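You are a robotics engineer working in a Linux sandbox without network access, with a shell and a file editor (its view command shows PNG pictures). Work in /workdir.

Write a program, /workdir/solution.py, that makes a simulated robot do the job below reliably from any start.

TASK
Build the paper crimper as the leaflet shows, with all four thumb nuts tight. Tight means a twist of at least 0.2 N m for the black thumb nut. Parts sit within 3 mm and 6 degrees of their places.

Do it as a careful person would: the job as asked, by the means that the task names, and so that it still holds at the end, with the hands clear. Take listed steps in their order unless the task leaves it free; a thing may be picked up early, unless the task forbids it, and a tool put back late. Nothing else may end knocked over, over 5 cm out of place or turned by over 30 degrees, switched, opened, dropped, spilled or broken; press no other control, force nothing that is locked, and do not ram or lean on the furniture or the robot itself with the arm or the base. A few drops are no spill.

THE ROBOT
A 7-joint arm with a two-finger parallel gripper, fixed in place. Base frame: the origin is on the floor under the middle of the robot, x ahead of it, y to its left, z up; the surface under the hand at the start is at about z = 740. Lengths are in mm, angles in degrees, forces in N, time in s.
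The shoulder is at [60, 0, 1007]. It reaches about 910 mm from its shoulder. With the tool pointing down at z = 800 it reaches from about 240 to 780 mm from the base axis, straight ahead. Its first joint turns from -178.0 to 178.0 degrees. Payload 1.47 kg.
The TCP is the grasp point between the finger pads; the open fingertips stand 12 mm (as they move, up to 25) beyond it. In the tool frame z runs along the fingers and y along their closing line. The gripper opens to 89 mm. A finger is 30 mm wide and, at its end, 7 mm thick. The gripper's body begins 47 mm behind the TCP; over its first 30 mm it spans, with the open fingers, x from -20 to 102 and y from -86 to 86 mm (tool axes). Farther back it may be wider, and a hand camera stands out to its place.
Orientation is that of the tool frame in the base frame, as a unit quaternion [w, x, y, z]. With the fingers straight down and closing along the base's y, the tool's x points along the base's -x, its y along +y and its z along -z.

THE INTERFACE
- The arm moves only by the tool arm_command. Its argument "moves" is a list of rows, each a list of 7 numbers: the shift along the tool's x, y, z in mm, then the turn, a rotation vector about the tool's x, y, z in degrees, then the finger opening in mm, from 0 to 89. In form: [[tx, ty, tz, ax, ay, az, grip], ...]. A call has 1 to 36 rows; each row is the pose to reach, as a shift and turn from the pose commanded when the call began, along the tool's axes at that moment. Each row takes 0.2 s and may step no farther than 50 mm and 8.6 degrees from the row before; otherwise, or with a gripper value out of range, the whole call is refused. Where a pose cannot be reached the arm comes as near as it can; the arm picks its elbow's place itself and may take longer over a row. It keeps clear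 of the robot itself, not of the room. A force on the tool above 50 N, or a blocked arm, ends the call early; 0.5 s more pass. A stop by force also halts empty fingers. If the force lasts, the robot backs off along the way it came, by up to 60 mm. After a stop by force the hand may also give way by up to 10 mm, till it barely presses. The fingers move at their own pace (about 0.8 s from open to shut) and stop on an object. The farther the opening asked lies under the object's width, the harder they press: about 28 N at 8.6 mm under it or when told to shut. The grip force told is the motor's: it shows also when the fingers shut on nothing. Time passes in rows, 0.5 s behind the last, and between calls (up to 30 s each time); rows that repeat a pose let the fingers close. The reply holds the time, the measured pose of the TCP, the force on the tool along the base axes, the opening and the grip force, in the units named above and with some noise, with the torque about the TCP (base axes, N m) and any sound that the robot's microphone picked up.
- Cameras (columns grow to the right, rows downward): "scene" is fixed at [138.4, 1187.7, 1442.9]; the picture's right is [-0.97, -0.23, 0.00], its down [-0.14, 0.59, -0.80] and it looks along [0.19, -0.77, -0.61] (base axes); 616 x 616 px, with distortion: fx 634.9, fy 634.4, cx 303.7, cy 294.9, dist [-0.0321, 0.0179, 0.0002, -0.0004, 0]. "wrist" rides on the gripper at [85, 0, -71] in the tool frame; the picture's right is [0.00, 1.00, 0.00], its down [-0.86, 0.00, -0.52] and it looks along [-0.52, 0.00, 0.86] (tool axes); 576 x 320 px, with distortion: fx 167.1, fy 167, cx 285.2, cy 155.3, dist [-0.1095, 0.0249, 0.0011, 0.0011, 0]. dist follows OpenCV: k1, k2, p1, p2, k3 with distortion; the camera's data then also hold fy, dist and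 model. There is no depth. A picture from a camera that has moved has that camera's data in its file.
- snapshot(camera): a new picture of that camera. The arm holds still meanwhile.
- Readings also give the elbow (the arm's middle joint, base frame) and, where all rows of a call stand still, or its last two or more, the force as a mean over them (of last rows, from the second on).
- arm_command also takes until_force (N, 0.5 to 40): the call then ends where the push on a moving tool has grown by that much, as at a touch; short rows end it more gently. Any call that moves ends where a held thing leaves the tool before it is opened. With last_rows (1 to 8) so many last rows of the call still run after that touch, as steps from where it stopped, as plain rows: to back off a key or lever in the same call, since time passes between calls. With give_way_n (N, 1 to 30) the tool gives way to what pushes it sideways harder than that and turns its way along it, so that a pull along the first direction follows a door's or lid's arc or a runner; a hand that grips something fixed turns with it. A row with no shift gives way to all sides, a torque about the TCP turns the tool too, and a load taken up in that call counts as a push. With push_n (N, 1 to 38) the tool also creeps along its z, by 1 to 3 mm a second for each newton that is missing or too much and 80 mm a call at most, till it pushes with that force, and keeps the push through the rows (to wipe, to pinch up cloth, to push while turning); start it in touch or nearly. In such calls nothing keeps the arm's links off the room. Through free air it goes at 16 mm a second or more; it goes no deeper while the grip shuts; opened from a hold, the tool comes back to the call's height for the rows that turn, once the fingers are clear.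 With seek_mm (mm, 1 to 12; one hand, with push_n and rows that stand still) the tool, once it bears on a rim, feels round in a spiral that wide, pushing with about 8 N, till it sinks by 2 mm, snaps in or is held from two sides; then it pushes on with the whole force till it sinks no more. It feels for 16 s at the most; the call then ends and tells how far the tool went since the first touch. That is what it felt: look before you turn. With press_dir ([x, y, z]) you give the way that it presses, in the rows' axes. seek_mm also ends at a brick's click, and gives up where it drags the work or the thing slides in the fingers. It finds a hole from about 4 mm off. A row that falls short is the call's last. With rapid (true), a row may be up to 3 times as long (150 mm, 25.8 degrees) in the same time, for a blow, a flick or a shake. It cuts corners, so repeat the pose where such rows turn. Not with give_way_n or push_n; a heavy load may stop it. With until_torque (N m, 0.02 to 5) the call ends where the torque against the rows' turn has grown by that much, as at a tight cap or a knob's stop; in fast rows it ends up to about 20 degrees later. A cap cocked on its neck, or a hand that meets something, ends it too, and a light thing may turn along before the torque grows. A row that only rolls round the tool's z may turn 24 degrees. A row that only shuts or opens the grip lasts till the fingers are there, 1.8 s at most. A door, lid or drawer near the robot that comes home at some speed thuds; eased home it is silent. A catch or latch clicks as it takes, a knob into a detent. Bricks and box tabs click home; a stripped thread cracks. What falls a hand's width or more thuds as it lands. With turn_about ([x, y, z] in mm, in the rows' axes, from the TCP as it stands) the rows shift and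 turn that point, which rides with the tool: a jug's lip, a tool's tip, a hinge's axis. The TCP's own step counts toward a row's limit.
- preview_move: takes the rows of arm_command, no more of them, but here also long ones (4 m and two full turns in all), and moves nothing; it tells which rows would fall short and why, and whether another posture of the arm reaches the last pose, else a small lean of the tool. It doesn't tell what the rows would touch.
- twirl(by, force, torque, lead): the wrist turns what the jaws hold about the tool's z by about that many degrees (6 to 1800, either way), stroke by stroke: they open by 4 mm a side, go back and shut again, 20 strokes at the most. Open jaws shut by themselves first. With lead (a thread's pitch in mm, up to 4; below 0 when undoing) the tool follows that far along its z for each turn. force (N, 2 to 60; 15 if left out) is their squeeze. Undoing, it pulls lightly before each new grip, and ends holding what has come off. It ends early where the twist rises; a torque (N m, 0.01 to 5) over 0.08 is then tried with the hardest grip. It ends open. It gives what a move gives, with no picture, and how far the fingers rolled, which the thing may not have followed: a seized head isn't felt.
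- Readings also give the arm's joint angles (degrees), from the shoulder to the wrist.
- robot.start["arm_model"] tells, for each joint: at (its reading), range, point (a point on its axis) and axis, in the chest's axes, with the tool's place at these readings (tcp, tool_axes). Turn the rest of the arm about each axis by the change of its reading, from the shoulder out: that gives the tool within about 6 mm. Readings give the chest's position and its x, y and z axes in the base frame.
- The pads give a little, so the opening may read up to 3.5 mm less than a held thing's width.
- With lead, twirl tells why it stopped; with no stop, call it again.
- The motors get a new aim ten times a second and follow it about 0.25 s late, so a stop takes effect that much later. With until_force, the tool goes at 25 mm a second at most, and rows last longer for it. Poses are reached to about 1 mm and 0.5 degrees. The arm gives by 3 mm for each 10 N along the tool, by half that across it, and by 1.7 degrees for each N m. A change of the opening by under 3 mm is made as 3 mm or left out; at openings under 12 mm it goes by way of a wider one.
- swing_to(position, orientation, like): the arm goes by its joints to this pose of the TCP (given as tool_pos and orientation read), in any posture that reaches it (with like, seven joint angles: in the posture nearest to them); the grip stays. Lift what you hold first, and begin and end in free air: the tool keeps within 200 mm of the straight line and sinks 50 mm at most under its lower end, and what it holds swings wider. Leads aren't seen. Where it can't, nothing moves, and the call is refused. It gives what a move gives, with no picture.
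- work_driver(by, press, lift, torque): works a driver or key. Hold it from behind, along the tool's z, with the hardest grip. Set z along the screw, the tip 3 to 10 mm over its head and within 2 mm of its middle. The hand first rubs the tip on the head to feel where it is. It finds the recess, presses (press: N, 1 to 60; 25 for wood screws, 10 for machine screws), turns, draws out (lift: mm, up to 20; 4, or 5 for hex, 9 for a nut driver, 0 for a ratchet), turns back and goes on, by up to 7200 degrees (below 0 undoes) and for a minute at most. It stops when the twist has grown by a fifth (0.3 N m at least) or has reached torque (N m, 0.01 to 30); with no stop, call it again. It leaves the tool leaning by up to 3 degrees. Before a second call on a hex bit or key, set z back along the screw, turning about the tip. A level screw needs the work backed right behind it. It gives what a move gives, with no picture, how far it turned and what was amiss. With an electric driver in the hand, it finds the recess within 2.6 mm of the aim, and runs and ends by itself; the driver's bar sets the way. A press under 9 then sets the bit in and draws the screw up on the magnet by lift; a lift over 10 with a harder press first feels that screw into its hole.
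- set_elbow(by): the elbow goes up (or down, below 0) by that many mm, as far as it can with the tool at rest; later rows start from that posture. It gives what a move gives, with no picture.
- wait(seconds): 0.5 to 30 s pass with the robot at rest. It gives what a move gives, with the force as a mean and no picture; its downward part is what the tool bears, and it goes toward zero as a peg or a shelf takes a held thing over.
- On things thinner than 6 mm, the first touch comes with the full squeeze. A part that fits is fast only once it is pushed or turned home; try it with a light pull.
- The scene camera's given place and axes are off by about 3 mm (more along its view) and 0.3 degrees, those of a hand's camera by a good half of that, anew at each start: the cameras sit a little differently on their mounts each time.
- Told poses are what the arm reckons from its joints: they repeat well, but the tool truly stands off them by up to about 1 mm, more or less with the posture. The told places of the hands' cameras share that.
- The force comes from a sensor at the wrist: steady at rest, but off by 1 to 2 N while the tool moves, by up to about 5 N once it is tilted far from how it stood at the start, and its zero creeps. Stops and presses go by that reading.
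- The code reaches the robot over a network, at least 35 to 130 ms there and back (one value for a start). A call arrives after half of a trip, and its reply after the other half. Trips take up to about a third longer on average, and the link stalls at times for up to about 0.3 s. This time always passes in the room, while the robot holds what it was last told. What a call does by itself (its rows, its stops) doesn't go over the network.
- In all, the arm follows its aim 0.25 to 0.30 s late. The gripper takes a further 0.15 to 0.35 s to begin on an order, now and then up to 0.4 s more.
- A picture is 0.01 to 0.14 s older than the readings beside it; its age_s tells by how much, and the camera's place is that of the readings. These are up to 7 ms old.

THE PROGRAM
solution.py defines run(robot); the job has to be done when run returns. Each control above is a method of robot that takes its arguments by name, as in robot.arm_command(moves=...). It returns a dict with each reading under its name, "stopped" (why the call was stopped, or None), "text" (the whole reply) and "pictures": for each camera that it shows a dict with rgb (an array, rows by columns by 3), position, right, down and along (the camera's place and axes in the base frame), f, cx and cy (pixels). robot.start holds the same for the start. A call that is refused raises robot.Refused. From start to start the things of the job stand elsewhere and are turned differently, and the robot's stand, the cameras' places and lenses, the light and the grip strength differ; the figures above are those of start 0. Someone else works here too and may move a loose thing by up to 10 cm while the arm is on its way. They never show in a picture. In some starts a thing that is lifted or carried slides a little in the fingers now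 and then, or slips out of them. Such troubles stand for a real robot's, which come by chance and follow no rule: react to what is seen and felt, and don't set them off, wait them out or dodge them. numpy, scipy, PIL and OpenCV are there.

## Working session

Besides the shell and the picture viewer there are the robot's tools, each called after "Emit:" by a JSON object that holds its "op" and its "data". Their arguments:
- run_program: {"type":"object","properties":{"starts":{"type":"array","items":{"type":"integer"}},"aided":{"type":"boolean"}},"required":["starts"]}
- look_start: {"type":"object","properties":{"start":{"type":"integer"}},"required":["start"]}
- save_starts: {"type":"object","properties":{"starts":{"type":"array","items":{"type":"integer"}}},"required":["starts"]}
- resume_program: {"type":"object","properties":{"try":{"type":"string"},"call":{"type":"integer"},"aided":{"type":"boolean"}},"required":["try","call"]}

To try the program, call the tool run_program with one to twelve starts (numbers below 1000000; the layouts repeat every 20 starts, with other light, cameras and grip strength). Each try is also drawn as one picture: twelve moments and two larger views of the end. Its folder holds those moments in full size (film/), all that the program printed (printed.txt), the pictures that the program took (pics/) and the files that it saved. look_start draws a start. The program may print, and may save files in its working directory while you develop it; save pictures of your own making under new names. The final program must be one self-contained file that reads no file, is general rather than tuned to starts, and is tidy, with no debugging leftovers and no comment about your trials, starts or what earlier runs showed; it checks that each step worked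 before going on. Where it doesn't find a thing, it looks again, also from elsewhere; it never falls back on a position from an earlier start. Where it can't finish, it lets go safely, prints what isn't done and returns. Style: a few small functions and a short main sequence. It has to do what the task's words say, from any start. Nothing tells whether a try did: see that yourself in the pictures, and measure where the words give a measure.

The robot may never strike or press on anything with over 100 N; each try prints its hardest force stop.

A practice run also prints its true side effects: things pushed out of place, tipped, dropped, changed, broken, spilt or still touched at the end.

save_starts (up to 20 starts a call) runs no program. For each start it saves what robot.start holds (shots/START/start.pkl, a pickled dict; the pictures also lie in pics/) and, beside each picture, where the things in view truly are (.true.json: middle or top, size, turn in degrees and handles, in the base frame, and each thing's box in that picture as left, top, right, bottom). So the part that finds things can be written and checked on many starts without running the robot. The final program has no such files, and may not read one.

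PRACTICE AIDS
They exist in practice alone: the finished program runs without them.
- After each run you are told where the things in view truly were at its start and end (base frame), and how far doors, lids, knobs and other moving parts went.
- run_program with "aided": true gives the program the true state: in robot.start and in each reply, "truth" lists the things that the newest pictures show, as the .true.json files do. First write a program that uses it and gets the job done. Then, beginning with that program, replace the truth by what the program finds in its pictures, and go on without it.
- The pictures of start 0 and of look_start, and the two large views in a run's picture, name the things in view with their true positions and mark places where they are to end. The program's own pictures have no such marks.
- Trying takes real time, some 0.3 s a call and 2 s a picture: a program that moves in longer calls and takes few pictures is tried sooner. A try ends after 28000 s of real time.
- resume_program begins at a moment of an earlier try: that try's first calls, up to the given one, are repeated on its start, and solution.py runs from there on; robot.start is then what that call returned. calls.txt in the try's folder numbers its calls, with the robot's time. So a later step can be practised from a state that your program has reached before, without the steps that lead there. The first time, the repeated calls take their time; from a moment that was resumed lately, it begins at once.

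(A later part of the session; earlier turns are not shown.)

```bash
cd /workdir && cat src/a_geometry.py src/b_vision.py src/c_models.py
```

```text
import contextlib
import functools
import itertools
from dataclasses import dataclass

import cv2
import numpy as np
from scipy.spatial.transform import Rotation


# ---------------------------------------------------------------- poses and shapes

def pose(shift=(0, 0, 0), turn=(0, 0, 0)):
    """A 4x4 pose from a shift in mm and a rotation vector in degrees."""
    T = np.eye(4)
    T[:3, :3] = Rotation.from_rotvec(np.array(turn, float), degrees=True).as_matrix()
    T[:3, 3] = shift
    return T


def flat(x, y, z, yaw=0.0):
    return pose((x, y, z), (0, 0, yaw))


def twist(T):
    """The shift and the rotation vector of a pose, as six numbers."""
    return np.r_[T[:3, 3], Rotation.from_matrix(T[:3, :3]).as_rotvec(degrees=True)]


def apply(T, points):
    return np.asarray(points, float) @ T[:3, :3].T + T[:3, 3]


def heading(v):
    return np.degrees(np.arctan2(v[1], v[0]))


def wrap(angle, period=360.0):
    return (angle + period / 2) % period - period / 2


def unit(v):
    return v / np.maximum(np.linalg.norm(v, axis=-1, keepdims=True), 1e-9)


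inv = np.linalg.inv
norm = np.linalg.norm


class Prism:
    """A convex prism over an anticlockwise outline, with points sampled on its edges and faces."""

    def __init__(self, outline, z0, z1, place=np.eye(4), smooth=False, paint=None):
        a = np.array(outline, float)
        b = np.roll(a, -1, 0)
        self.paint = paint
        out = unit(np.c_[(b - a)[:, 1], (a - b)[:, 0], np.zeros(len(a))])
        up = np.array([0, 0, 1.0])
        self.normals = np.vstack([out, up, -up]) @ place[:3, :3].T
        self.offsets = np.r_[(out[:, :2] * a).sum(1), z1, -z0] + self.normals @ place[:3, 3]
        edges, faces = [], []
        for i in range(len(a)):
            lines = [(np.r_[a[i], z1], np.r_[b[i], z1], up, False), (np.r_[a[i], z0], np.r_[b[i], z0], -up, False),
                     (np.r_[a[i], z0], np.r_[a[i], z1], out[i - 1], smooth)]
            for p, q, other, soft in lines:
                for s in spread(norm(q - p), 1.5) if norm(q - p) > 0.2 else []:
                    edges.append(np.r_[p + s * (q - p), unit(q - p), out[i], other, soft])
            for s, t in itertools.product(spread(norm(b[i] - a[i]), 4), spread(z1 - z0, 4)):
                faces.append(np.r_[a[i] + s * (b[i] - a[i]), z0 + t * (z1 - z0), out[i]])
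        low, size = a.min(0), np.ptp(a, axis=0)
        for st in itertools.product(spread(size[0], 4), spread(size[1], 4)):
            p = low + st * size
            if (((p - a) * out[:, :2]).sum(1) < 0).all():
                faces += [np.r_[p, z1, up], np.r_[p, z0, -up]]
        self.edges, self.faces = np.array(edges), np.array(faces)
        for table in (self.edges, self.faces):
            table[:, :3] = apply(place, table[:, :3])
            for k in range(3, table.shape[1] - 2, 3):
                table[:, k:k + 3] = table[:, k:k + 3] @ place[:3, :3].T

    def distance(self, points):
        return (points @ self.normals.T - self.offsets).max(-1)

    def hides(self, points, eye):
        """Whether the prism lies between each of the points and the eye."""
        outside = points @ self.normals.T - self.offsets + 0.02
        closing = (points - eye) @ self.normals.T
        cross = outside / np.where(np.abs(closing) < 1e-9, 1e-9, closing)
        enter = np.where(closing > -1e-9, cross, 0).max(1)
        leave = np.where(closing > -1e-9, 1, cross).min(1)
        return enter < leave


def spread(length, step):
    """Evenly spread fractions of a length, about one for each step."""
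    n = max(1, round(length / step))
    return (np.arange(n) + 0.5) / n


def box(x0, x1, y0, y1, z0, z1, **kw):
    return Prism([(x0, y0), (x1, y0), (x1, y1), (x0, y1)], z0, z1, **kw)


def circle(radius, n):
    angles = np.arange(n) * 2 * np.pi / n
    return radius * np.c_[np.cos(angles), np.sin(angles), np.zeros(n)]


def cylinder(radius, z0, z1, x=0, y=0, **kw):
    return Prism(circle(radius, 24 if radius < 10 else 48)[:, :2] + (x, y), z0, z1, smooth=True, **kw)


def hole(radius, z, x=0, y=0):
    return cylinder(radius, z + 0.06, z + 0.08, x, y)


class Shape:
    """A thing as a union of prisms."""

    def __init__(self, *prisms):
        self.prisms = prisms
        edges, faces, paints = [], [], []
        for prism in prisms:
            others = [p for p in prisms if p is not prism]
            edges.append(prism.edges[self.distance(prism.edges[:, :3], others) > 0.03])
            faces.append(prism.faces[self.distance(prism.faces[:, :3], others) > 0.1])
            paints += [prism.paint] * len(faces[-1])
        self.edges, self.faces, self.paints = np.vstack(edges), np.vstack(faces), np.array(paints)
        self.radius = norm(self.edges[:, :3], axis=1).max()

    def distance(self, points, prisms=None):
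        prisms = self.prisms if prisms is None else prisms
        return np.min([p.distance(points) for p in prisms] + [np.full(len(points), np.inf)], axis=0)

    def hides(self, points, eye):
        return np.any([p.hides(points, eye) for p in self.prisms], axis=0)

    def outline(self, eye):
        """The edge points, with their tangents, that are seen from the eye."""
        e = self.edges
        first, second = [((eye - e[:, :3]) * e[:, k:k + 3]).sum(1) > 0 for k in (6, 9)]
        e = e[np.where(e[:, 12] > 0, first ^ second, first | second)]
        e = e[~self.hides(e[:, :3], eye)]
        return e[:, :3], e[:, 3:6]


# ---------------------------------------------------------------- pictures

class View:
    """A picture freed of its distortion, with its camera's pose and the shapes that are known to block its sight."""

    def __init__(self, picture, camera, blockers=()):
        self.camera, self.blockers = camera, list(blockers)
        size = np.array(picture['rgb'].shape[1::-1])
        self.focal, self.middle = picture['f'], size / 2 + 40
        lens = np.array([[self.focal, 0, picture['cx']], [0, picture.get('fy', self.focal), picture['cy']], [0, 0, 1]])
        ideal = np.array([[self.focal, 0, self.middle[0]], [0, self.focal, self.middle[1]], [0, 0, 1]])
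        dist = np.array(picture.get('dist', np.zeros(5)), float)
        source = cv2.initUndistortRectifyMap(lens, dist, None, ideal, (size + 80).tolist(), cv2.CV_32FC2)[0]
        self.rgb = sample(picture['rgb'].astype(np.float32), source).clip(0)
        self.covered = np.pad(((source > 3) & (source < size - 4)).all(-1)[1:-1, 1:-1], 1).astype(np.float32)

    @property
    def eye(self):
        return self.camera[:3, 3]

    def project(self, points):
        q = (points - self.eye) @ self.camera[:3, :3]
        return np.clip(q[..., :2] / np.maximum(q[..., 2:], 1e-3), -150, 150) * self.focal + self.middle

    def sees(self, points):
        seen = sample(self.covered, self.project(points)[None])[0] > 0.5
        for shape, T in self.blockers:
            back = inv(T)
            seen[seen] = ~shape.hides(apply(back, points[seen]), apply(back, self.eye))
        return seen


def sample(image, uv):
    if not uv.size:
        return np.zeros(uv.shape[:2] + image.shape[2:])
    return cv2.remap(image, uv.astype(np.float32), None, cv2.INTER_CUBIC, borderMode=cv2.BORDER_REPLICATE)


def clear_edges(view, shape, T):
    """The edge points of a shape that are seen and stand apart, with their places and normals in the picture."""
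    points, tangents = shape.outline(apply(inv(T), view.eye))
    uv = view.project(apply(T, points))
    along = unit(view.project(apply(T, points + 0.1 * tangents)) - uv)
    across = along[:, ::-1] * [1, -1]
    sideways, lengthways = (np.abs((uv * v).sum(1)[:, None] - v @ uv.T) for v in (across, along))
    crowded = ((lengthways < 1.2) & (sideways > 0.35) & (sideways < 2.6)).any(1)
    keep = view.sees(apply(T, points)) & ~crowded
    return points[keep], uv[keep], across[keep]


def match_edges(view, shape, T, reach):
    """Model edge points, their normals in the picture, where the picture's edge lies and how sharp it is."""
    points, uv, across = clear_edges(view, shape, T)
    steps = np.arange(-reach - 1, reach + 1.01, 0.25)
    line, along = uv[:, None] + steps[:, None] * across[:, None], across[:, None, ::-1] * [1, -1]
    profile = np.mean([sample(view.rgb, line + s * along) for s in (-0.8, 0, 0.8)], axis=0)
    slope = norm(profile[:, 6:] - profile[:, :-6], axis=-1)
    mid, steps = slope[:, 1:-1], steps[4:-4]
    peak = (mid >= slope[:, :-2]) & (mid > slope[:, 2:])
    best = (peak * np.sqrt(mid) * np.exp(-0.5 * (steps / reach) ** 2)).argmax(1)
    rows = np.arange(len(best))
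    before, top, after = (slope[rows, best + k] for k in range(3))
    offset = steps[best] + 0.25 * np.clip(0.5 * (before - after) / np.minimum(before - 2 * top + after, -1e-6), -1, 1)
    sharpness = peak[rows, best] * np.clip((top - 4) / (8 + 0.12 * profile.mean(-1).min(1)), 0, 1)
    return points, across, uv + offset[:, None] * across, sharpness


def solve(misfit, x, sigma, scale):
    """Robust Gauss-Newton steps on misfit(x), in pixels with weights, under a prior of zero mean."""
    for _ in range(3):
        r, weight = misfit(x)
        J = np.array([(misfit(x + 0.01 * e)[0] - r) / 0.01 for e in np.eye(len(x))]).T
        w = weight / (1 + (r / scale) ** 2) ** 2 / scale ** 2 / 4
        prior = 1 / np.square(sigma)
        x = x - np.linalg.solve(J.T @ (J * w[:, None]) + np.diag(prior), J.T @ (w * r) + prior * x)
    return x


def edge_misfit(views, matches, T):
    errors = [((view.project(apply(T, p)) - uv) * n).sum(1) for view, (p, n, uv, _) in zip(views, matches)]
    return np.concatenate(errors), np.concatenate([m[3] for m in matches])


def agreement(errors, weights):
    return (weights * (np.abs(errors) < 0.6)).sum() / max(len(errors), 10)


def refine(view, shape, T, sigma, frame):
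    """The share of edges that agree, and the pose near T that fits them best; sigma holds in the frame."""
    x = np.zeros(6)

    def moved(x):
        return frame @ pose(x[:3], x[3:]) @ inv(frame) @ T
    for reach in (3, 2, 1.5):
        matches = [match_edges(view, shape, moved(x), reach)]
        x = solve(lambda x: edge_misfit([view], matches, moved(x)), x, sigma, reach / 3)
    return agreement(*edge_misfit([view], matches, moved(x))), moved(x)


def search(view, shape, T, sigma, frame):
    """The two poses on a grid round T whose outlines lie best on the picture's edges."""
    coarse = max(1, sigma[0] / 7.5)
    smooth = coarse * cv2.GaussianBlur(np.log(view.rgb + 15), (0, 0), 0.8 * coarse)
    slopes = cv2.Sobel(smooth, -1, 1, 0), cv2.Sobel(smooth, -1, 0, 1)
    steps = coarse * np.repeat([1.5, np.degrees(2 / shape.radius)], 3)
    axes = [step * np.arange(-n, n + 1) for step, n in zip(steps, (2.5 * np.array(sigma) / steps).astype(int))]
    shifts, found = np.array(list(itertools.product(*axes[:3]))) @ frame[:3, :3].T, []
    for turn in itertools.product(*axes[3:]):
        U = frame @ pose(turn=turn) @ inv(frame) @ T
        points, _, across = (a[::2] for a in clear_edges(view, shape, U))
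        uv = view.project(apply(U, points) + shifts[:, None])
        strength = norm(sample(slopes[0], uv) * across[:, :1] + sample(slopes[1], uv) * across[:, 1:], axis=-1)
        score = np.minimum(strength, 0.8).sum(1) / max(len(points), 10)
        found.append((score.max(), pose(shifts[score.argmax()]) @ U))
    return [U for _, U in sorted(found, key=lambda f: -f[0])[:2]]


def locate(view, shape, T, sigma, frame=None):
    """As refine, but also from starts as far off as sigma allows."""
    frame = T if frame is None else frame
    return max((refine(view, shape, U, sigma, frame) for U in [T] + search(view, shape, T, sigma, frame)), key=lambda f: f[0])


# ---------------------------------------------------------------- the kit and the hand

TABLE = 740.3
PLATE = 14.0
ROD_TOP = 131.5
RODS = [(x, y) for y in (-68, 68) for x in (-26, 26)]
ALONG_Y = pose(turn=(-90, 0, 0))


def side_block(height, paint, notched):
    spans = [(-37, -6, height), (-6, 6, height - 5), (6, 37, height)] if notched else [(-37, 37, height)]
    return Shape(*[box(a, b, -11, 11, 0, h, paint=paint) for a, b, h in spans], hole(3.7, height, 26), hole(3.7, height, -26))


def roller(*knob):
    return Shape(cylinder(15, -55, 55, place=ALONG_Y, paint='grey'), cylinder(5, -82, 82, place=ALONG_Y), *knob)


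@dataclass(frozen=True, eq=False)
class Kind:
    name: str
    shape: Shape
    rest: float
    widths: tuple
    tip: float
    period: float

    @property
    def paint(self):
        return self.shape.prisms[0].paint


BLACK = Kind('black side block', side_block(26, 'black', True), 0, (22, 74), 17, 180)
WHITE = Kind('white side block', side_block(31, 'grey', True), 0, (22, 74), 22, 180)
TEAL = Kind('teal side block', side_block(28, 'teal', False), 0, (22, 74), 19, 180)
KNOB = Kind('knob roller', roller(cylinder(18.6, -103, -89, place=ALONG_Y, paint='red')), 25, (None, 30), -8, 360)
PLAIN = Kind('plain roller', roller(), 25, (None, 30), -8, 180)
FEED = Kind('feed block', Shape(box(-35, 35, -22, 22, 0, 40, paint='wood'), box(-35, 35, 22, 26, 0, 45, paint='wood'),
                                box(-35, 35, -26, -22, 0, 45, paint='wood')), 0, (52, 70), 22, 180)
BUFFER = Kind('yellow buffer', Shape(cylinder(9, 0, 14, paint='yellow'), hole(3.6, 14)), 0, (18, 18), 3, 0)
BRIDGE = Kind('crimper bridge', Shape(box(-13, 13, -57, 57, 0, 8, paint='grey'), box(-37, 37, 57, 79, 0, 9, paint='grey'),
                              box(-37, 37, -79, -57, 0, 9, paint='grey'), *[hole(3.9, 9, *rod) for rod in RODS]),
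              0, (None, 26), 2, 180)
NUT = Kind('black thumb nut', Shape(cylinder(12.25, 4, 15, paint='black'), cylinder(7, 0, 4), hole(3, 15)), 0, (24.5, 24.5), 4, 0)
BASE = Kind('base', Shape(box(-95, 95, -110, 110, 0, 11.6, paint='navy'), *[cylinder(2.9, 11.6, ROD_TOP - 1, *rod) for rod in RODS]),
            0, (), 0, 180)
KINDS = [BRIDGE, KNOB, PLAIN, FEED, WHITE, TEAL, BLACK, NUT, BUFFER]

REST = Shape(box(-17, 17, -76, 76, -25, -20), box(-17, 17, 62, 76, -20, 2), box(-17, 17, -76, -62, -20, 2))
LEAFLET = Shape(Prism([(0, 195), (255, 365), (0, 400)], -270, 270, place=pose(turn=-120 * unit(np.ones(3)))))
STEPS = ([(BLACK, (0, y, PLATE)) for y in (-68, 68)] + [(KNOB, (0, 0, PLATE + 26))] +
         [(WHITE, (0, y, PLATE + 26)) for y in (-68, 68)] + [(PLAIN, (0, 0, PLATE + 57))] +
         [(TEAL, (0, y, PLATE + 57)) for y in (-68, 68)] + [(FEED, (x, 0, PLATE)) for x in (55, -55)] +
         [(BUFFER, (*rod, PLATE + 85)) for rod in RODS] + [(BRIDGE, (0, 0, PLATE + 99))] +
         [(NUT, (*rod, PLATE + 108)) for rod in RODS])

SHOULDER = np.array([60.0, 0.0, 1007.0])
MOUNT = pose((85.1, 0.2, -70.3), (0, -31.15, 0)) @ pose(turn=(0, 0, 90))
DOWN = pose(turn=(180, 0, 0))


def fingertip(gap):
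    """How far the fingertips stand beyond the TCP."""
    return np.sqrt(55 ** 2 - (gap / 2 - 9) ** 2) - 30


@functools.lru_cache
def hand(gap, pad=0.0, camera=True):
    """The gripper at this opening, in the tool frame, grown by pad."""
    tip, inner = fingertip(gap), gap / 2
    spans = [(-28, 28, -52, 52, -150, -47), (-54, -28, -17, 17, -117, -81)] + [(74, 110, -13, 13, -100, -65)] * camera
    for side in (1, -1):
        for half, thick, z0, z1 in [(15, 7, tip - 10, tip), (15, 14, tip - 42, tip - 10), (15, 22, -60, tip - 42),
                                    (7, 42 + (89 - gap) / 7, -75, tip - 55)]:
            spans.append((-half, half, *sorted([side * inner, side * (inner + thick)]), z0, z1))
    return Shape(*[box(*(np.array(span) + pad * np.array([-1, 1] * 3))) for span in spans])
```

```bash
cd /workdir && cat src/d_arm.py src/e_find.py src/f_bench.py
```

```text
# ---------------------------------------------------------------- the arm

class Arm:
    """Moves the tool to poses in the base frame and takes calibrated pictures."""

    def __init__(self, robot):
        self.robot, self.mount, self.grip, self.bias = robot, MOUNT, 89.0, np.array([-0.7, 0, 0])
        self.take(robot.start)

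    def take(self, reply, aim=None):
        """Notes a reply. The joints move in small steps, so the aim is only drawn part way to the measured pose."""
        w, x, y, z = reply['orientation']
        self.reply, self.gap = reply, reply['finger_gap']
        self.pose = pose(reply['tool_pos'], Rotation.from_quat([x, y, z, w]).as_rotvec(degrees=True))
        self.aim = self.pose
        if aim is not None:
            if reply['stopped']:
                aim = pose((0, 0, self.pose[2, 3] - aim[2, 3])) @ aim
            off = twist(inv(aim) @ self.pose)
            if norm(off[:3]) < 2.5 and norm(off[3:]) < 1:
                self.aim = aim @ pose(*np.split(off * (0.2 if norm(reply['force']) < 3.5 else 0), 2))
        return reply['stopped']

    def follow(self, path, **options):
        """Goes through the poses, one for each row; returns whether it got to the last."""
        for k in range(0, len(path), 36):
            rows = [[*map(float, twist(inv(self.aim) @ T)), float(self.grip)] for T in path[k:k + 36]]
            if self.take(self.robot.arm_command(moves=rows, **options), path[k:k + 36][-1]):
                return False
        return norm((self.pose - path[-1])[:3, 3]) < 4

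    def move(self, target, step=30, **options):
        return self.follow(line(self.aim, target, step), **options)

    def shift(self, by, step=30, **options):
        return self.move(pose(by) @ self.aim, step, **options)

    def travel(self, target, height):
        """Goes up to a height, across, and down to the target; returns whether it got there."""
        first, second = [within_reach(T, max(height, T[2, 3])) for T in (self.aim, target)]
        self.follow(line(self.aim, first, 25) + [within_reach(T, T[2, 3]) for T in line(first, second, 40)])
        if self.reply['stopped']:
            return False
        self.raise_elbow()
        return self.move(target, 20)

    def raise_elbow(self):
        """Brings the elbow back over the line from shoulder to hand, from which it drifts."""
        joints = list(self.reply['joint angles'])
        if abs(joints[2]) > 20:
            joints[0], joints[2], joints[4] = heading(self.aim[:3, 3] - SHOULDER), 0, 0
            x, y, z, w = Rotation.from_matrix(self.aim[:3, :3]).as_quat().tolist()
            with contextlib.suppress(self.robot.Refused):
                self.take(self.robot.swing_to(position=self.aim[:3, 3].tolist(), orientation=[w, x, y, z], like=joints), self.aim)

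        self.grip = opening
        self.follow([self.aim] * 2)

    def look(self):
        picture = self.robot.snapshot(camera='wrist')['pictures']['wrist']
        self.pose = camera_pose(picture) @ inv(MOUNT)
        return View(picture, self.pose @ self.mount, [(hand(round(self.gap), 1.2, camera=False), self.pose)])


def camera_pose(picture):
    axes = Rotation.from_matrix(np.array([picture['right'], picture['down'], picture['along']]).T)
    return pose(picture['position'], axes.as_rotvec(degrees=True))


def wrist_roll(T):
    """The hand camera's heading from the arm's own, which is nearly the last joint's angle."""
    return wrap(heading(T[:3, 0]) - heading(T[:3, 3] - SHOULDER))


def stretch(T):
    """How far the wrist stands from the shoulder."""
    flange = T[:3, 3] - 247 * T[:3, 2] - SHOULDER
    along = flange @ T[:3, 2]
    return np.hypot(along, norm(flange - along * T[:3, 2]) - 76)


def reachable(T):
    return 160 < stretch(T) < 643 and abs(wrist_roll(T)) < 150


def within_reach(T, height):
    """The pose at this height, drawn in or pushed out till the arm reaches it with ease."""
    T = pose((0, 0, height - T[2, 3])) @ T
    outward = unit((T[:3, 3] - SHOULDER) * [1, 1, 0])
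    while stretch(T) > 640 and norm((T[:3, 3] - SHOULDER)[:2]) > 400:
        T = pose(-4 * outward) @ T
    while norm((T[:3, 3] - 247 * T[:3, 2] - SHOULDER)[:2]) < 230:
        T = pose(4 * outward) @ T
    return T


def line(start, end, step):
    """Poses from start to end on a straight line, rolling the way that the wrist allows."""
    turn = wrist_roll(end) - wrist_roll(start) + wrap(heading(end[:3, 3] - SHOULDER) - heading(start[:3, 3] - SHOULDER))
    rest = twist(inv(flat(0, 0, 0, turn) @ start) @ end)[3:]
    shift = end[:3, 3] - start[:3, 3]
    n = int(max(1, np.ceil(norm(shift) / step), np.ceil((abs(turn) + norm(rest)) / 8)))
    path = []
    for s in np.arange(1, n + 1) / n:
        path.append(flat(0, 0, 0, s * turn) @ start @ pose(turn=s * rest))
        path[-1][:3, 3] = start[:3, 3] + s * shift
    return path


# ---------------------------------------------------------------- finding things on the table

CELL = 2.0
ON_TABLE = (5, 5, 0.01, 0.01, 0.01, 4)


def hull(points):
    return cv2.convexHull(np.round(points * 8).astype(np.int32))


def paint_masks(view, table_points):
    """Where the picture shows each paint, judged against the colour of the table."""
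    free = view.covered.astype(np.uint8)
    for shape, T in view.blockers:
        for prism in shape.prisms:
            points = apply(T, prism.edges[:, :3])
            points = points[(points - view.eye) @ view.camera[:3, 2] > 5]
            if len(points):
                cv2.fillConvexPoly(free, hull(view.project(points)), 0, shift=3)
    table = np.median(sample(view.rgb, view.project(table_points[view.sees(table_points)])[None])[0], axis=0)
    r, g, b = cv2.split(np.log((cv2.GaussianBlur(view.rgb, (0, 0), 0.6) + 2) / (table + 2)))
    red, blue, cool, dark = r - g, b - g, b - r, g < np.log(0.56)
    plain = np.abs(red) < 0.35
    masks = {'navy': dark & plain & (cool > 0.29), 'black': dark & plain & (cool > -0.15) & (cool < 0.36),
             'grey': ~dark & plain & (cool > 0.075), 'wood': plain & (cool < -0.17) & (blue > -0.45),
             'yellow': plain & (blue < -0.38), 'teal': red < -0.4, 'red': red > 0.4, 'table': ~dark & (np.abs(cool) < 0.075)}
    return {paint: (mask * free).astype(np.float32) for paint, mask in masks.items()}


def templates(shape, T, eye, level, half):
    """Weights for the paints of a shape as it appears, seen from the eye, on the plane z = level."""
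    def draw(points):
        points = apply(T, points)
        seen = eye[:2] + (points[:, :2] - eye[:2]) * ((eye[2] - level) / (eye[2] - points[:, 2:]))
        return cv2.fillConvexPoly(np.zeros((2 * half + 1,) * 2, np.uint8), hull((seen - T[:2, 3]) / CELL + half), 1, shift=3)
    whole, tops = 0, {}
    for prism in (p for p in shape.prisms if p.paint):
        whole = whole | draw(prism.edges[:, :3])
        upward = prism.faces[prism.faces[:, 3:] @ T[2, :3] > 0.5, :3]
        tops[prism.paint] = tops.get(prism.paint, 0) | draw(upward)
    ring = cv2.dilate(whole, np.ones((7, 7))) - whole
    weights = {paint: top / top.sum() / len(tops) for paint, top in tops.items()}
    main = shape.prisms[0].paint
    weights[main] = weights[main] - ring / ring.sum()
    return {paint: w.astype(np.float32) for paint, w in weights.items()}


def candidates(view, masks, kind, area):
    """Scores and poses at which the paints of a kind match, within area(points)."""
    rest = pose((0, 0, kind.rest))
    body = apply(rest, kind.shape.faces[kind.shape.paints != None, :3])  # noqa: E711
    level = TABLE + body[:, 2].max()
    half = int((norm(body[:, :2], axis=1).max() + body[:, 2].max() + 12) / CELL)
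    span = min(1.5 * (view.eye[2] - level), 1100) + half * CELL
    centre = view.eye[:2] + view.camera[:2, 2] * min(view.eye[2] - level, 900)
    xs, ys = (np.arange(c - span, c + span, CELL) for c in centre)
    grid = np.stack([*np.meshgrid(xs, ys), np.full((len(ys), len(xs)), level)], -1)
    uv = view.project(grid).astype(np.float32)
    maps = {p: cv2.remap(masks[p], uv, None, cv2.INTER_LINEAR) for p in set(kind.shape.paints) - {None}}
    blobs = ((maps[kind.paint] > 0.5) & area(grid)).astype(np.uint8)
    top_cells = (kind.shape.faces[kind.shape.paints != None, 5] > 0.5).sum() * (3 / CELL) ** 2  # noqa: E711
    found = []
    for x, y, w, h, cells in cv2.connectedComponentsWithStats(blobs)[2][1:]:
        if cells < 0.5 * top_cells:
            continue
        window = np.s_[y:y + h + 2 * half, x:x + w + 2 * half]
        crops = {p: cv2.copyMakeBorder(m, *[half] * 4, cv2.BORDER_CONSTANT)[window] for p, m in maps.items()}
        best = (0, None)
        for yaw in np.arange(0, max(kind.period, 1), np.clip(300 / half, 4, 10)):
            T = flat(xs[x + w // 2], ys[y + h // 2], TABLE, yaw) @ rest
            score = sum(cv2.matchTemplate(crops[p], weights, cv2.TM_CCORR)
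                        for p, weights in templates(kind.shape, T, view.eye, level, half).items())
            i, j = np.unravel_index(score.argmax(), score.shape)
            if score[i, j] > best[0]:
                best = (score[i, j], flat(xs[x + j], ys[y + i], TABLE, yaw) @ rest)
        if best[0] > 0.5:
            found.append(best)
    return sorted(found, key=lambda c: -c[0])


# ---------------------------------------------------------------- what is known of the bench

NEAR = 300.0


class Trouble(Exception):
    """A step cannot be done."""


@dataclass(eq=False)
class Part:
    kind: Kind
    pose: np.ndarray
    doubt: float = NEAR


def separation(shape, T, other, U):
    """About the least distance between two shapes, up to 30; below zero where they overlap."""
    least = 30.0
    for a, b, there in ((shape, other, inv(U) @ T), (other, shape, inv(T) @ U)):
        points = apply(there, a.faces[:, :3])
        least = b.distance(points[norm(points, axis=1) < b.radius + 30]).min(initial=least)
    return least


def overlap(a, b):
    """Whether two loose parts would take up the same piece of the table."""
    shares = []
    for first, second in ((a, b), (b, a)):
        points = apply(first.pose, first.kind.shape.faces[::5, :3])
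        points[:, 2] = apply(second.pose, second.kind.shape.faces[:, :3].mean(0))[2]
        shares.append((second.kind.shape.distance(apply(inv(second.pose), points)) < 0.5).mean())
    return max(shares) > 0.12


def sightings(view, masks, kind, area):
    """The parts of a kind that the view shows on the table; doubt grows with distance and with edges that do not fit."""
    shape = kind.shape
    for score, T in candidates(view, masks, kind, area):
        tops = apply(T, shape.faces[shape.faces[:, 5] > 0.5, :3] * [1.2, 1.1, 1])
        round_it = circle(shape.radius + 12, 24) + [*T[:2, 3], TABLE]
        if (score < (0.66 if kind.rest else 0.78) or view.sees(tops).mean() < 0.95 or
                sample(masks['table'], view.project(round_it)[None]).mean() < 0.35):
            continue
        distance = max(norm(T[:3, 3] - view.eye), NEAR)
        quality, fitted = locate(view, shape, T, ON_TABLE)
        if quality > 0.5:
            yield Part(kind, fitted, distance)
        elif distance > NEAR:
            yield Part(kind, T, distance + 1000)


class Bench:
    """The base, the parts built onto it (in its frame), and the loose parts as last seen."""

    def __init__(self, base):
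        self.base, self.leaflet, self.built, self.loose, self.rests, self.misses = base, base, [], [], {}, []

    def assembly(self):
        return [(BASE.shape, self.base)] + [(p.kind.shape, self.base @ p.pose) for p in self.built]

    def obstacles(self, but=None):
        return (self.assembly() + [(LEAFLET, self.leaflet)] + [(REST, T) for T in self.rests.values()] +
                [(p.kind.shape, p.pose) for p in self.loose if p is not but])

    def scan(self, view):
        """Notes the loose parts that the view shows, and returns them."""
        view.blockers += self.assembly() + [(LEAFLET, self.leaflet)]
        masks = paint_masks(view, apply(self.leaflet, np.mgrid[-200:181:20, -600:601:20, :1].reshape(3, -1).T))
        seen = []

        def area(points):
            x, y, _ = np.moveaxis(apply(inv(self.leaflet), points), -1, 0)
            steep = norm(points[..., :2] - view.eye[:2], axis=-1) < 1.5 * (view.eye[2] - TABLE)
            return steep & (np.abs(x) < 360) & (np.abs(y) < 700) & (norm(points[..., :2], axis=-1) > 170)

        def outranks(old, new):
            larger = old.kind.paint == new.kind.paint and KINDS.index(old.kind) < KINDS.index(new.kind)
            return old in seen or old.doubt < new.doubt or (larger and new.doubt > NEAR)
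        for kind in KINDS:
            if sum(p.kind is kind for p in self.built) < sum(k is kind for k, _ in STEPS):
                for part in sightings(view, masks, kind, area):
                    clash = [p for p in self.loose if overlap(p, part)]
                    if not any(outranks(p, part) for p in clash):
                        seen.append(part)
                        self.loose = [p for p in self.loose if p not in clash] + [part]
                        if kind.rest:
                            self.rests[kind] = part.pose
        return seen

    def likeliest(self, kind, spot):
        """The loose part of a kind that is surest, was missed least often and lies nearest."""
        def cost(part):
            at = part.pose[:2, 3]
            return (part.doubt > 1000) * 1500 + sum(norm(at - miss) < 25 for miss in self.misses) * 1000 + norm(at - spot[:2])
        return min((p for p in self.loose if p.kind is kind), key=cost, default=None)


def find_base(arm):
    """The rough pose of the base, with its x pointing away from the robot."""
    for attempt in range(4):
        picture = arm.robot.snapshot(camera='scene')['pictures']['scene']
        for view in (View(picture, camera_pose(picture)), arm.look()):
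            aim = view.eye + view.camera[:3, 2] * (TABLE - view.eye[2]) / view.camera[2, 2]
            masks = paint_masks(view, aim + np.mgrid[-300:301:20, -300:301:20, :1].reshape(3, -1).T)
            for score, T in candidates(view, masks, BASE, lambda p: np.abs(norm(p[..., :2], axis=-1) - 550) < 350):
                if score > 0.7:
                    return T if T[:2, 0] @ T[:2, 3] > 0 else T @ flat(0, 0, 0, 180)
        arm.travel(pose(SHOULDER * [1, 1, 0]) @ flat(0, 0, 0, 60 - 40 * attempt) @ flat(400, 0, 1030, 120) @ DOWN, 1030)
    raise Trouble('the base was not found')


def calibrate(arm, base):
    """Looks at the base from four sides; fits the hand camera's mount and returns the base's exact pose."""
    views, tools = [], []
    for roll, height in [(135, 215), (45, 175), (-45, 215), (-135, 175)]:
        side = heading(base[:3, 3] - SHOULDER) + roll
        arm.travel(within_reach(flat(*base[:2, 3], TABLE, side) @ pose((-25, 0, 0)) @ DOWN, TABLE + height), TABLE + 175)
        views.append(arm.look())
        tools.append(arm.pose)
    x = np.zeros(10)

    def placed(x):
        for view, tool in zip(views, tools):
            view.camera = tool @ MOUNT @ pose(x[4:7], x[7:])
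        return base @ flat(*x[:4])
    for reach in (14, 8, 4, 2, 1.5):
        T = placed(x)
        matches = [match_edges(view, BASE.shape, T, reach) for view in views]
        x = solve(lambda x: edge_misfit(views, matches, placed(x)), x, (20, 20, 0.1, 5, 2, 2, 2, 0.4, 0.4, 0.4), reach / 3)
    if agreement(*edge_misfit(views, matches, placed(x))) < 0.3:
        raise Trouble('the base could not be measured')
    arm.mount = MOUNT @ pose(x[4:7], x[7:])
    return placed(x)


def survey(arm, bench, round_=0):
    """Looks over the table beside the base, from other places in each round."""
    for y in np.array([-380, -130, 130, 380]) + (0, 70, -70)[round_ % 3]:
        spot = apply(bench.leaflet, (-60 + 30 * (round_ % 2), y, 0))
        side = min((heading(bench.leaflet[:3, 0]) + k for k in (0, 180)), key=lambda a: abs(wrap(a - heading(spot - SHOULDER))))
        for lean in (0, 30):
            arm.travel(within_reach(flat(*spot, side) @ pose(turn=(0, -lean, 0)) @ DOWN, TABLE + 240), TABLE + 200)
            bench.scan(arm.look())
```

```bash
cd /workdir && cat src/g_job.py src/z_debug.py src/x_fast.py mk.sh sm.py lg.sh ed.py
```

```text
# ---------------------------------------------------------------- picking up

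OVER_RODS = TABLE + ROD_TOP + 15
HELD_FAST = (1.5, 0.4, 0.15, 0.2, 2, 0.3)
HELD_LOOSELY = (7, 0.4, 5, 0.2, 10, 0.3)


@dataclass
class Grip:
    """The tool's pose in a part's frame; a plain grip is one that the part can be built in with."""
    kind: Kind
    tool: np.ndarray
    width: float
    lean: float
    plain: bool


def grips(kind):
    for side in range(0, 360, 90 if kind.period else 15):
        width = kind.widths[side // 90 % 2]
        if width is None:
            continue
        if kind.rest:
            for lean in (0, 18, -18, 36, -36):
                tool = flat(0, 0, 0, side) @ pose(turn=(lean, 0, 0)) @ pose((0, 0, fingertip(width) + kind.tip)) @ DOWN
                yield Grip(kind, tool, width, abs(lean), True)
            continue
        for lean in (0, 10, -10, 20, -20, 30, 40, 50):
            corner = 15 * np.clip(lean / 30, -1, 1)
            low = kind.tip if lean == 0 else max(3, kind.tip - 10) + (15 - abs(corner)) * abs(np.sin(np.radians(lean)))
            tool = flat(0, 0, low, side) @ pose(turn=(0, -lean, 0)) @ pose((corner, 0, fingertip(width))) @ DOWN
            yield Grip(kind, tool, width, abs(lean), lean == 0 and width == min(w for w in kind.widths if w))


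def clearance(gap, tool, obstacles):
    shape = hand(round(gap))
    return min(separation(shape, tool, other, T) for other, T in obstacles)


def choose_grip(bench, part):
    """The plainest grip that the arm reaches with room for the fingers."""
    options = [g for g in grips(part.kind) if all(reachable(pose((0, 0, up)) @ part.pose @ g.tool) for up in (0, 35))]
    options.sort(key=lambda g: (not g.plain, g.lean + g.width / 5, abs(wrist_roll(part.pose @ g.tool))))
    near = [(s, T) for s, T in bench.obstacles(part) if s is LEAFLET or norm((T - part.pose)[:2, 3]) < 280]
    for needed in (3, 0):
        for grip in options:
            if clearance(grip.width + 12, part.pose @ grip.tool, near) > needed:
                return grip
    return None


def approach(arm, bench, part):
    """Brings the open fingers over the part; returns the part as seen from there and its grip, or None."""
    tool = None
    for _ in range(4):
        grip = choose_grip(bench, part)
        if grip is None:
            return None
        if tool is not None and arm.grip == grip.width + 12 and norm(twist(inv(tool) @ part.pose @ grip.tool)[3:]) < 20:
            return part, grip
        arm.grip, tool = grip.width + 12, part.pose @ grip.tool
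        hover = within_reach(tool, tool[2, 3] + 45 + part.kind.shape.radius)
        arm.travel(hover, OVER_RODS + 30 if norm((hover - arm.pose)[:2, 3]) > 10 else 0)
        again = [p for p in bench.scan(arm.look()) if p.kind is part.kind and norm((p.pose - part.pose)[:2, 3]) < 35]
        if part in bench.loose:
            bench.loose.remove(part)
        if not again:
            return None
        part = again[0]
    return None


def pick(arm, bench, part):
    """Takes the part and lifts it; returns its grip as measured, or None."""
    found = approach(arm, bench, part)
    if not found:
        return None
    part, grip = found
    arm.move(pose((0, 0, 30)) @ part.pose @ grip.tool, 12)
    quality, T = locate(arm.look(), part.kind.shape, part.pose, ON_TABLE)
    if quality > 0.55 and arm.move(pose((0, 0, 24)) @ T @ grip.tool, 4) and arm.move(T @ grip.tool, 4, until_force=6):
        arm.set_grip(grip.width - 10)
        if abs(arm.gap - grip.width) < 3:
            offset = twist(inv(T @ grip.tool) @ arm.pose)
            grip.tool = grip.tool @ pose(offset[:3] * [1, 0, 1], offset[3:] * [0, 1, 0])
            bench.loose.remove(part)
            track(arm.look(), arm, grip)
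            arm.shift((0, 0, 35), 8)
            return grip
        arm.set_grip(grip.width + 12)
    arm.shift((0, 0, 30), 10)
    arm.move(within_reach(arm.aim, TABLE + 150), 20)
    bench.loose.remove(part)
    bench.scan(arm.look())
    return None


def holding(arm, grip):
    return arm.gap > grip.width - 5 and arm.reply['grip_force'] > 8


def track(view, arm, grip):
    """Measures how the part sits in the fingers; returns whether it has slid."""
    shape, before, pads = grip.kind.shape, arm.pose @ inv(grip.tool), arm.pose @ pose((0, 0, 20))
    quality, T = refine(view, shape, before, HELD_FAST, pads)
    other, U = locate(view, shape, before, HELD_LOOSELY, pads)

    def pixels(A):
        return norm(view.project(apply(A, shape.edges[:, :3])) - view.project(apply(before, shape.edges[:, :3])), axis=1).mean()
    if other > quality + 0.1 and pixels(U) > 2:
        T = U
    print('track', round(quality, 2), round(other, 2), twist(inv(pads) @ T @ inv(before) @ pads).round(1), round(pixels(T), 1))
    grip.tool = inv(T) @ arm.pose
    view.blockers.append((shape, T))
    return pixels(T) > 2


# ---------------------------------------------------------------- putting down

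NUT_TORQUE = 0.35
NUT_ROLL = -70
PITCH = 1.0
BESIDE = [*circle(0.8, 4)[[0, 2, 1, 3]], *circle(1.4, 8)[[0, 4, 1, 5, 3, 7, 2, 6]], *circle(0.6, 3), *circle(2.2, 8)]


def carry(arm, grip, target):
    """Carries the held part over the rods to a pose; returns whether it is still held."""
    arm.travel(target @ grip.tool, OVER_RODS + 20 + grip.tool[2, 3])
    return holding(arm, grip)


def release(arm, grip, rise):
    arm.set_grip(grip.width + 9)
    arm.shift((0, 0, rise), 12)


def free_spot(bench, grip, here):
    """A pose on the table where the held part can be put down and then gripped plainly."""
    spots = [apply(bench.leaflet, (x, y, 0)) for x in range(-150, 101, 25) for y in range(-500, 501, 25)]
    spots = [s for s in spots if 380 < norm((s - SHOULDER)[:2]) < 660]
    obstacles = bench.obstacles()

    def merit(spot):
        room = min(shape.distance(apply(inv(T), [spot + (0, 0, 5)]))[0] for shape, T in obstacles)
        return min(room, 90) - 0.05 * norm(spot - here[:3, 3])
    for spot in sorted(spots, key=merit, reverse=True)[:30]:
        swing = heading(spot - SHOULDER) - heading(here[:3, 3] - SHOULDER)
        for yaw in (0, 30, -30, 60, -60, 90, -90):
            T = flat(*spot, heading(here[:3, 0]) + swing + yaw)
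            if (reachable(T @ grip.tool) and clearance(grip.width + 9, T @ grip.tool, obstacles) > 8 and
                    min(separation(grip.kind.shape, T, *o) for o in obstacles) > 20):
                return T
    raise Trouble(f'no room to set down the {grip.kind.name}')


def set_aside(arm, bench, grip):
    """Puts the held part down to take it anew."""
    T = bench.rests.get(grip.kind)
    T = free_spot(bench, grip, arm.pose @ inv(grip.tool)) if T is None else facing(T, grip)
    if carry(arm, grip, pose((0, 0, 25)) @ T):
        track(arm.look(), arm, grip)
        arm.move(pose((0, 0, 12)) @ T @ grip.tool, 4)
        arm.move(pose((0, 0, -6)) @ T @ grip.tool, 1.5, until_force=4)
        bench.loose.append(Part(grip.kind, T))
        release(arm, grip, 50)


def facing(T, grip):
    """Of the poses in which the held part looks the same as in T, the one that is easiest on the wrist."""
    turned = [T @ flat(0, 0, 0, yaw) for yaw in np.arange(0, 360, grip.kind.period or 15)]
    return min(turned, key=lambda U: abs(wrist_roll(U @ grip.tool) - (NUT_ROLL if grip.kind is NUT else 0)))


def base_has_moved(view, bench):
    """Looks whether the base still stands in its place, and notes the new one if not."""
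    def fit(T, *sigmas):
        for sigma in sigmas:
            quality, T = locate(view, BASE.shape, T, sigma)
        return quality, T
    view.blockers += bench.assembly()[1:]
    quality, T = fit(bench.base, (2, 2, 0.01, 0.01, 0.01, 0.5))
    if quality < 0.45:
        quality, T = fit(bench.base, (45, 45, 0.01, 0.01, 0.01, 12), ON_TABLE)
    moved = quality > 0.4 and norm(apply(T, circle(70, 8)) - apply(bench.base, circle(70, 8)), axis=1).max() > 1.8
    if moved:
        print('base moved', round(quality, 2), twist(inv(bench.base) @ T).round(1))
        bench.base = T
    return moved


def lower(arm, grip, levels, goal):
    """Lowers the tool through the levels till it is under the goal; where the part catches, it tries beside that spot."""
    caught_at = np.inf
    while True:
        arm.follow([pose((0, 0, z - arm.aim[2, 3])) @ arm.aim for z in levels if z < arm.aim[2, 3]], until_force=4)
        if arm.pose[2, 3] < goal or not holding(arm, grip):
            return holding(arm, grip)
        print('caught', round(arm.pose[2, 3] - levels[-1], 1))
        if arm.pose[2, 3] < caught_at - 2.5:
            caught_at, above, offsets = arm.pose[2, 3], pose((0, 0, 2.5)) @ arm.aim, list(BESIDE)
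        if not offsets:
            return False
        arm.follow([above, above @ pose(offsets.pop(0))])


def insert(arm, bench, grip, place):
    """Lowers the held part over its rods, pins or bearings; returns whether it went in."""
    kind, top = grip.kind, ROD_TOP - place[2]
    entry, clear = {FEED: 9, KNOB: 7, PLAIN: 7}.get(kind, top), top + (22 if kind.rest else 12)
    seat = inv(bench.base) @ facing(bench.base @ pose(place), grip)

    def tool(height):
        return pose((0, 0, height)) @ bench.base @ seat @ grip.tool @ pose(arm.bias)
    for _ in range(3):
        if not carry(arm, grip, tool(clear) @ inv(grip.tool)):
            return False
        view = arm.look()
        if track(view, arm, grip):
            return False
        if not base_has_moved(view, bench):
            break
    arm.move(tool(clear - 6), 3)
    home = tool(0)[2, 3]
    stop = max(0, TABLE + ROD_TOP - 44 - home) if kind in (BLACK, WHITE) else 0
    heights = np.r_[clear:entry + 6:-4, entry + 4:max(entry - 17, 4):-1.5, entry - 17:stop + 4:-4, stop + 4:(stop or -2.5) - 0.1:-1]
    done = lower(arm, grip, home + heights, home + (7 if kind is NUT else stop + 2))
    print('seat', done, round(arm.pose[2, 3] - home, 1), round(5.5 if kind is NUT else stop, 1))
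    if not done:
        arm.shift((0, 0, home + clear - arm.aim[2, 3]), 4, until_force=20)
        return False
    arm.bias = arm.bias + 0.4 * (inv(tool(0)) @ arm.aim)[:3, 3] * [1, 1, 0]
    print('bias', arm.bias[:2].round(1))
    if kind is NUT:
        screw(arm, home)
    release(arm, grip, max(TABLE + ROD_TOP + 35 - arm.pose[2, 3], 25))
    check_seat(arm, bench, kind, seat)
    bench.built.append(Part(kind, seat))
    return True


def check_seat(arm, bench, kind, seat):
    view = arm.look()
    view.blockers += bench.assembly()
    quality, T = locate(view, kind.shape, bench.base @ seat, (0.55, 0.55, 12, 0.3, 0.3, 0.4))
    print('seated', round(quality, 2), twist(inv(bench.base @ seat) @ T).round(1))


def screw(arm, home):
    """Turns the nut between the fingers down till it is tight; home is the tool's level then."""
    start = arm.aim
    for _ in range(8):
        arm.take(arm.robot.twirl(by=900, force=15, torque=NUT_TORQUE, lead=PITCH))
        arm.grip, rolled = 36, arm.reply['fingers rolled']
        print('twirl', (arm.pose - start)[:2, 3].round(1), round(arm.pose[2, 3] - home, 1), rolled, arm.reply['strokes'], bool(arm.reply['stopped']))
        if arm.reply['stopped']:
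            return
        start = pose((0, 0, max(home - start[2, 3], -PITCH * rolled / 360))) @ start
        arm.move(start)
    raise Trouble('a thumb nut did not get tight')


def holds_twist(arm):
    """Whether the nut between the fingers stands a firm twist."""
    arm.set_grip(14)
    start = arm.aim
    arm.follow([start @ flat(0, 0, 0, angle) for angle in np.arange(0.5, 15, 0.5)], until_torque=0.27)
    stopped = arm.reply['stopped']
    print('twist', arm.reply['moment'], twist(inv(start) @ arm.pose)[5].round(1), bool(stopped))
    arm.set_grip(36)
    return stopped


def check_nuts(arm, bench):
    """Tries each nut once more, since the buffers give as its neighbours are done up."""
    grip = next(grips(NUT))
    for nut in (p for p in bench.built if p.kind is NUT):
        tool = facing(bench.base @ nut.pose, grip) @ grip.tool
        arm.travel(pose((0, 0, 25)) @ tool, 0)
        arm.move(tool, 4, until_force=6)
        if not holds_twist(arm):
            screw(arm, tool[2, 3])
        release(arm, grip, 30)


def build(arm, bench, kind, place):
    """Fetches a part of this kind and builds it in."""
    for attempt in range(10):
        part = bench.likeliest(kind, arm.pose[:3, 3])
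        if part is None:
            survey(arm, bench, attempt + 1)
            continue
        grip = pick(arm, bench, part)
        if grip is None:
            bench.misses.append(part.pose[:2, 3])
        elif grip.plain and holding(arm, grip) and insert(arm, bench, grip, place):
            return
        elif holding(arm, grip):
            set_aside(arm, bench, grip)
        else:
            print('LOST', arm.reply['stopped'])
            arm.move(within_reach(arm.aim, TABLE + 240))
            bench.scan(arm.look())
            arm.robot.snapshot(camera='scene')
    raise Trouble(f'the {kind.name} could not be built in')


def run(robot):
    arm = Arm(robot)
    bench = Bench(calibrate(arm, find_base(arm)))
    survey(arm, bench)
    for kind, place in STEPS:
        build(arm, bench, kind, place)
    check_nuts(arm, bench)
    arm.shift((0, 0, 60))


# ---------------------------------------------------------------- DEBUG LAYER (not in the final program)
import pickle, time, builtins
np.set_printoptions(precision=2, suppress=True, linewidth=200)
_LOG = open('log.txt', 'w'); _S = {'n': 0, 'clock': 0, 'depth': 0}; _FITS = []
def log(*a):
    builtins.print(f"[{_S['n']} {_S['clock']:.0f}s]", *a, file=_LOG, flush=True)
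def print(*a): log('P', *a)
class _Robot:
    def __init__(s, r): s.r = r; s.start = r.start; s.Refused = r.Refused
    def __getattr__(s, name):
        def call(**kw):
            t0 = time.time(); out = getattr(s.r, name)(**kw); _S['t_' + name] = _S.get('t_' + name, 0) + time.time() - t0; _S['n'] += 1; _S['clock'] = out.get('clock', _S['clock'])
            if 'tool_pos' in out:
                extra = [l for l in out['text'].split('\n') if l.split(':')[0] not in ('clock','tool_pos','orientation','force','moment','finger_gap','grip_force','joint angles','elbow','chest position','chest axes','mean force',"joints allow a turn about the tool's z of")]
                log('  .', name[:5], len(kw.get('moves', [])), out['tool_pos'], 'F', out['force'], 'g', out['finger_gap'], out['grip_force'], 'j', [round(j) for j in out['joint angles']], ' '.join(extra).replace("the commanded pose now lies on the row's line, as far along as the tool got",'')[:400])
                _S['last'] = out
            elif name == 'snapshot' and kw['camera'] == 'wrist' and 'last' in _S:
                o = _S['last']; w, x, y, z = o['orientation']
                _S.setdefault('mounts', []).append(twist(inv(pose(o['tool_pos'], Rotation.from_quat([x, y, z, w]).as_rotvec(degrees=True)) @ MOUNT) @ camera_pose(out['pictures']['wrist'])))
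            return out
        return call
def _fmt(v):
    if isinstance(v, np.ndarray) and v.shape == (4, 4): return f"({v[0,3]:.1f},{v[1,3]:.1f},{v[2,3]:.1f} y{heading(v[:3,0]):.1f} t{np.degrees(np.arccos(min(1,abs(v[2,2])))):.1f})"
    if isinstance(v, Kind): return v.name
    if isinstance(v, Part): return v.kind.name + _fmt(v.pose)
    if isinstance(v, Grip): return f"{v.kind.name}{_fmt(v.tool)} w{v.width} l{v.lean} {v.plain}"
    if isinstance(v, (list, tuple)): return '[' + ' '.join(map(_fmt, v)) + ']'
    if isinstance(v, (float, np.floating)): return f'{v:.2f}'
    if isinstance(v, (Arm, Bench, View, Shape)): return ''
    return str(v)
def _wrap(f):
    def g(*a, **k):
        log('>', f.__name__, *[_fmt(x) for x in a]); out = f(*a, **k); log('<', f.__name__, _fmt(out)); return out
    return g
for _n in 'find_base calibrate build pick set_aside insert screw survey verify'.split():
    if _n in globals(): globals()[_n] = _wrap(globals()[_n])
_scan = Bench.scan
def _scan2(self, view, *a, **k):
    t = time.time(); out = _scan(self, view, *a, **k); log('  scan', ' '.join(f"{p.kind.name.split()[0][:3]}{p.kind.name[-3:]}({p.pose[0,3]:.0f},{p.pose[1,3]:.0f})" for p in out), f'{time.time()-t:.1f}s'); return out
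Bench.scan = _scan2
def _wrapfit(fn):
    def g(view, shape, T, sigma, frame=None):
        _S['depth'] += 1; q, U = fn(view, shape, T, sigma, frame); _S['depth'] -= 1
        if _S['depth']: return q, U
        F = T if frame is None else frame
        name = next((x.name for x in KINDS + [BASE] if x.shape is shape), '?')
        log('  fit', name, fn.__name__[:3], _fmt(U), twist(inv(F) @ U @ inv(T) @ F).round(1), f'q={q:.2f}')
        _FITS.append(dict(n=_S['n'], name=name, camera=view.camera, T0=T, T=U, frame=frame, q=q, sigma=sigma, tool=view.blockers[0][1] if view.blockers else None, gap=_S['last']['finger_gap'])); return q, U
    return g
refine = _wrapfit(refine); locate = _wrapfit(locate)
_run = run
def run(robot):
    t = time.time()
    try: _run(_Robot(robot))
    except Exception as e:
        import traceback; log(traceback.format_exc()); builtins.print('EXC', repr(e))
    finally:
        log('mount', np.mean(_S.get('mounts', [0]), axis=0), np.std(_S.get('mounts', [0]), axis=0), {k: round(v) for k, v in _S.items() if k[:2] == 't_'}, 'real', round(time.time() - t)); pickle.dump(_FITS, open('fits.pkl', 'wb'))

def screw(arm, home): pass
def check_nuts(arm, bench): pass
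cd /workdir; cat src/[a-g]_*.py > solution.py; [ "$1" = final ] || cat src/z_debug.py >> solution.py; [ -n "$2" ] && cat $2 >> solution.py; python3 -c "import ast;ast.parse(open('solution.py').read())"
"""sm.py RUN... : one-line-per-step summary"""
import sys, glob, re
for pat in sys.argv[1:]:
  for d in sorted(glob.glob(f'/workdir/runs/{pat}*')):
    out=[]; last=''; bias=''
    for l in open(d+'/log.txt'):
        m=re.match(r'\[(\d+) (\d+)s\] +(.*)',l)
        if not m:
            if 'Error' in l or 'Trouble:' in l: out.append('\n'+l.strip()[-150:])
            continue
        n,t,s=m.groups(); s=re.sub(r' +',' ',s); last=f'{n} calls {t}s'
        if s.startswith('> build'): out.append(f"| {n}:{s.split()[2][:3]}{s.split(' [')[0].split()[-1][0]}")
        elif s.startswith('< pick None'): out.append(f'MISS@{n}')
        elif s.startswith('> set_aside'): out.append('aside'+re.search(r' l(\d+)',s).group(1))
        elif s.startswith('> survey'): out.append('SURVEY')
        elif s.startswith('P caught'):
            if re.match(r'c\d+$',out[-1]): out[-1]='c%d'%(int(out[-1][1:])+1)
            else: out.append('c1')
        elif s.startswith('P bias'): bias=s[2:]
        elif s.startswith('P track'):
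            v=[float(x) for x in re.findall(r'-?\d+\.?\d*',s)]
            if max(v[:2])<0.5 or v[-1]>1.5: out.append(f'TRACK@{n}'+s[7:])
        elif s.startswith('P seated'):
            v=[float(x) for x in re.findall(r'-?\d+\.?\d*',s)]; out+=[f'q{v[0]:.1f}']*(v[0]<0.55)+[f'OFF@{n}{v[1:]}']*(max(map(abs,v[1:]))>2)
        elif s.startswith('P seat '):
            w=s.split()
            if w[2]!='True' or abs(float(w[3])-float(w[4]))>1.3: out.append(f'SEAT@{n} '+' '.join(w[2:]))
        elif s.startswith('P twirl'): out.append(s[7:].replace(' ','_').replace('False','').replace('True','T'))
        elif s.startswith('P '): out.append(f'<{n} {s[2:160]}>')
        elif s.startswith('. '):
            x=s.split('] ')[-1] if not s.endswith(']') else ''
            x=s[s.index(' j [')+1:].split(']',1)[1].strip()
            if x and 'changed by as much' not in x and not s.startswith('. twirl'): out.append(f'!{n}:{x[:110]}!')
        elif s.startswith('mount'): last+=' real '+s.split()[-1]
    print(d.split('/')[-1], last, bias, ' '.join(out)); print()
#!/bin/bash
# usage: lg.sh RUN [from-call] [to-call] [all]  : compact log
d=/workdir/runs/$1; [ -d $d ] || d=$(ls -d /workdir/runs/$1*| head -1)
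awk -v a=${2:-0} -v b=${3:-99999} '{n=substr($1,2)+0; if (($0 !~ /^\[/ && b==99999 && $0 !~ /^ *[~^]/) || (n>=a && n<=b)) print}' $d/log.txt | if [ -n "$4" ]; then cat; else grep -v '   \. \|  scan\|  fit\|> build\|< build\|base off'; fi | sed 's/the commanded pose now lies on the row.s line, as far along as the tool got//; s/the force on the tool changed by as much as was asked/touch/; s/  */ /g; s/ side block//g' | cut -c1-${W:-230}
def sub(f,a,b,n=1):
    f='src/'+f; s=open(f).read(); assert a in s,(f,a); assert n==0 or s.count(a)==n,(f,a,s.count(a)); open(f,'w').write(s.replace(a,b))
def between(f,a,b,new):
    f='src/'+f; s=open(f).read(); i=s.index(a); j=s.index(b,i+1) if b else len(s); open(f,'w').write(s[:i]+new+s[j:])
```

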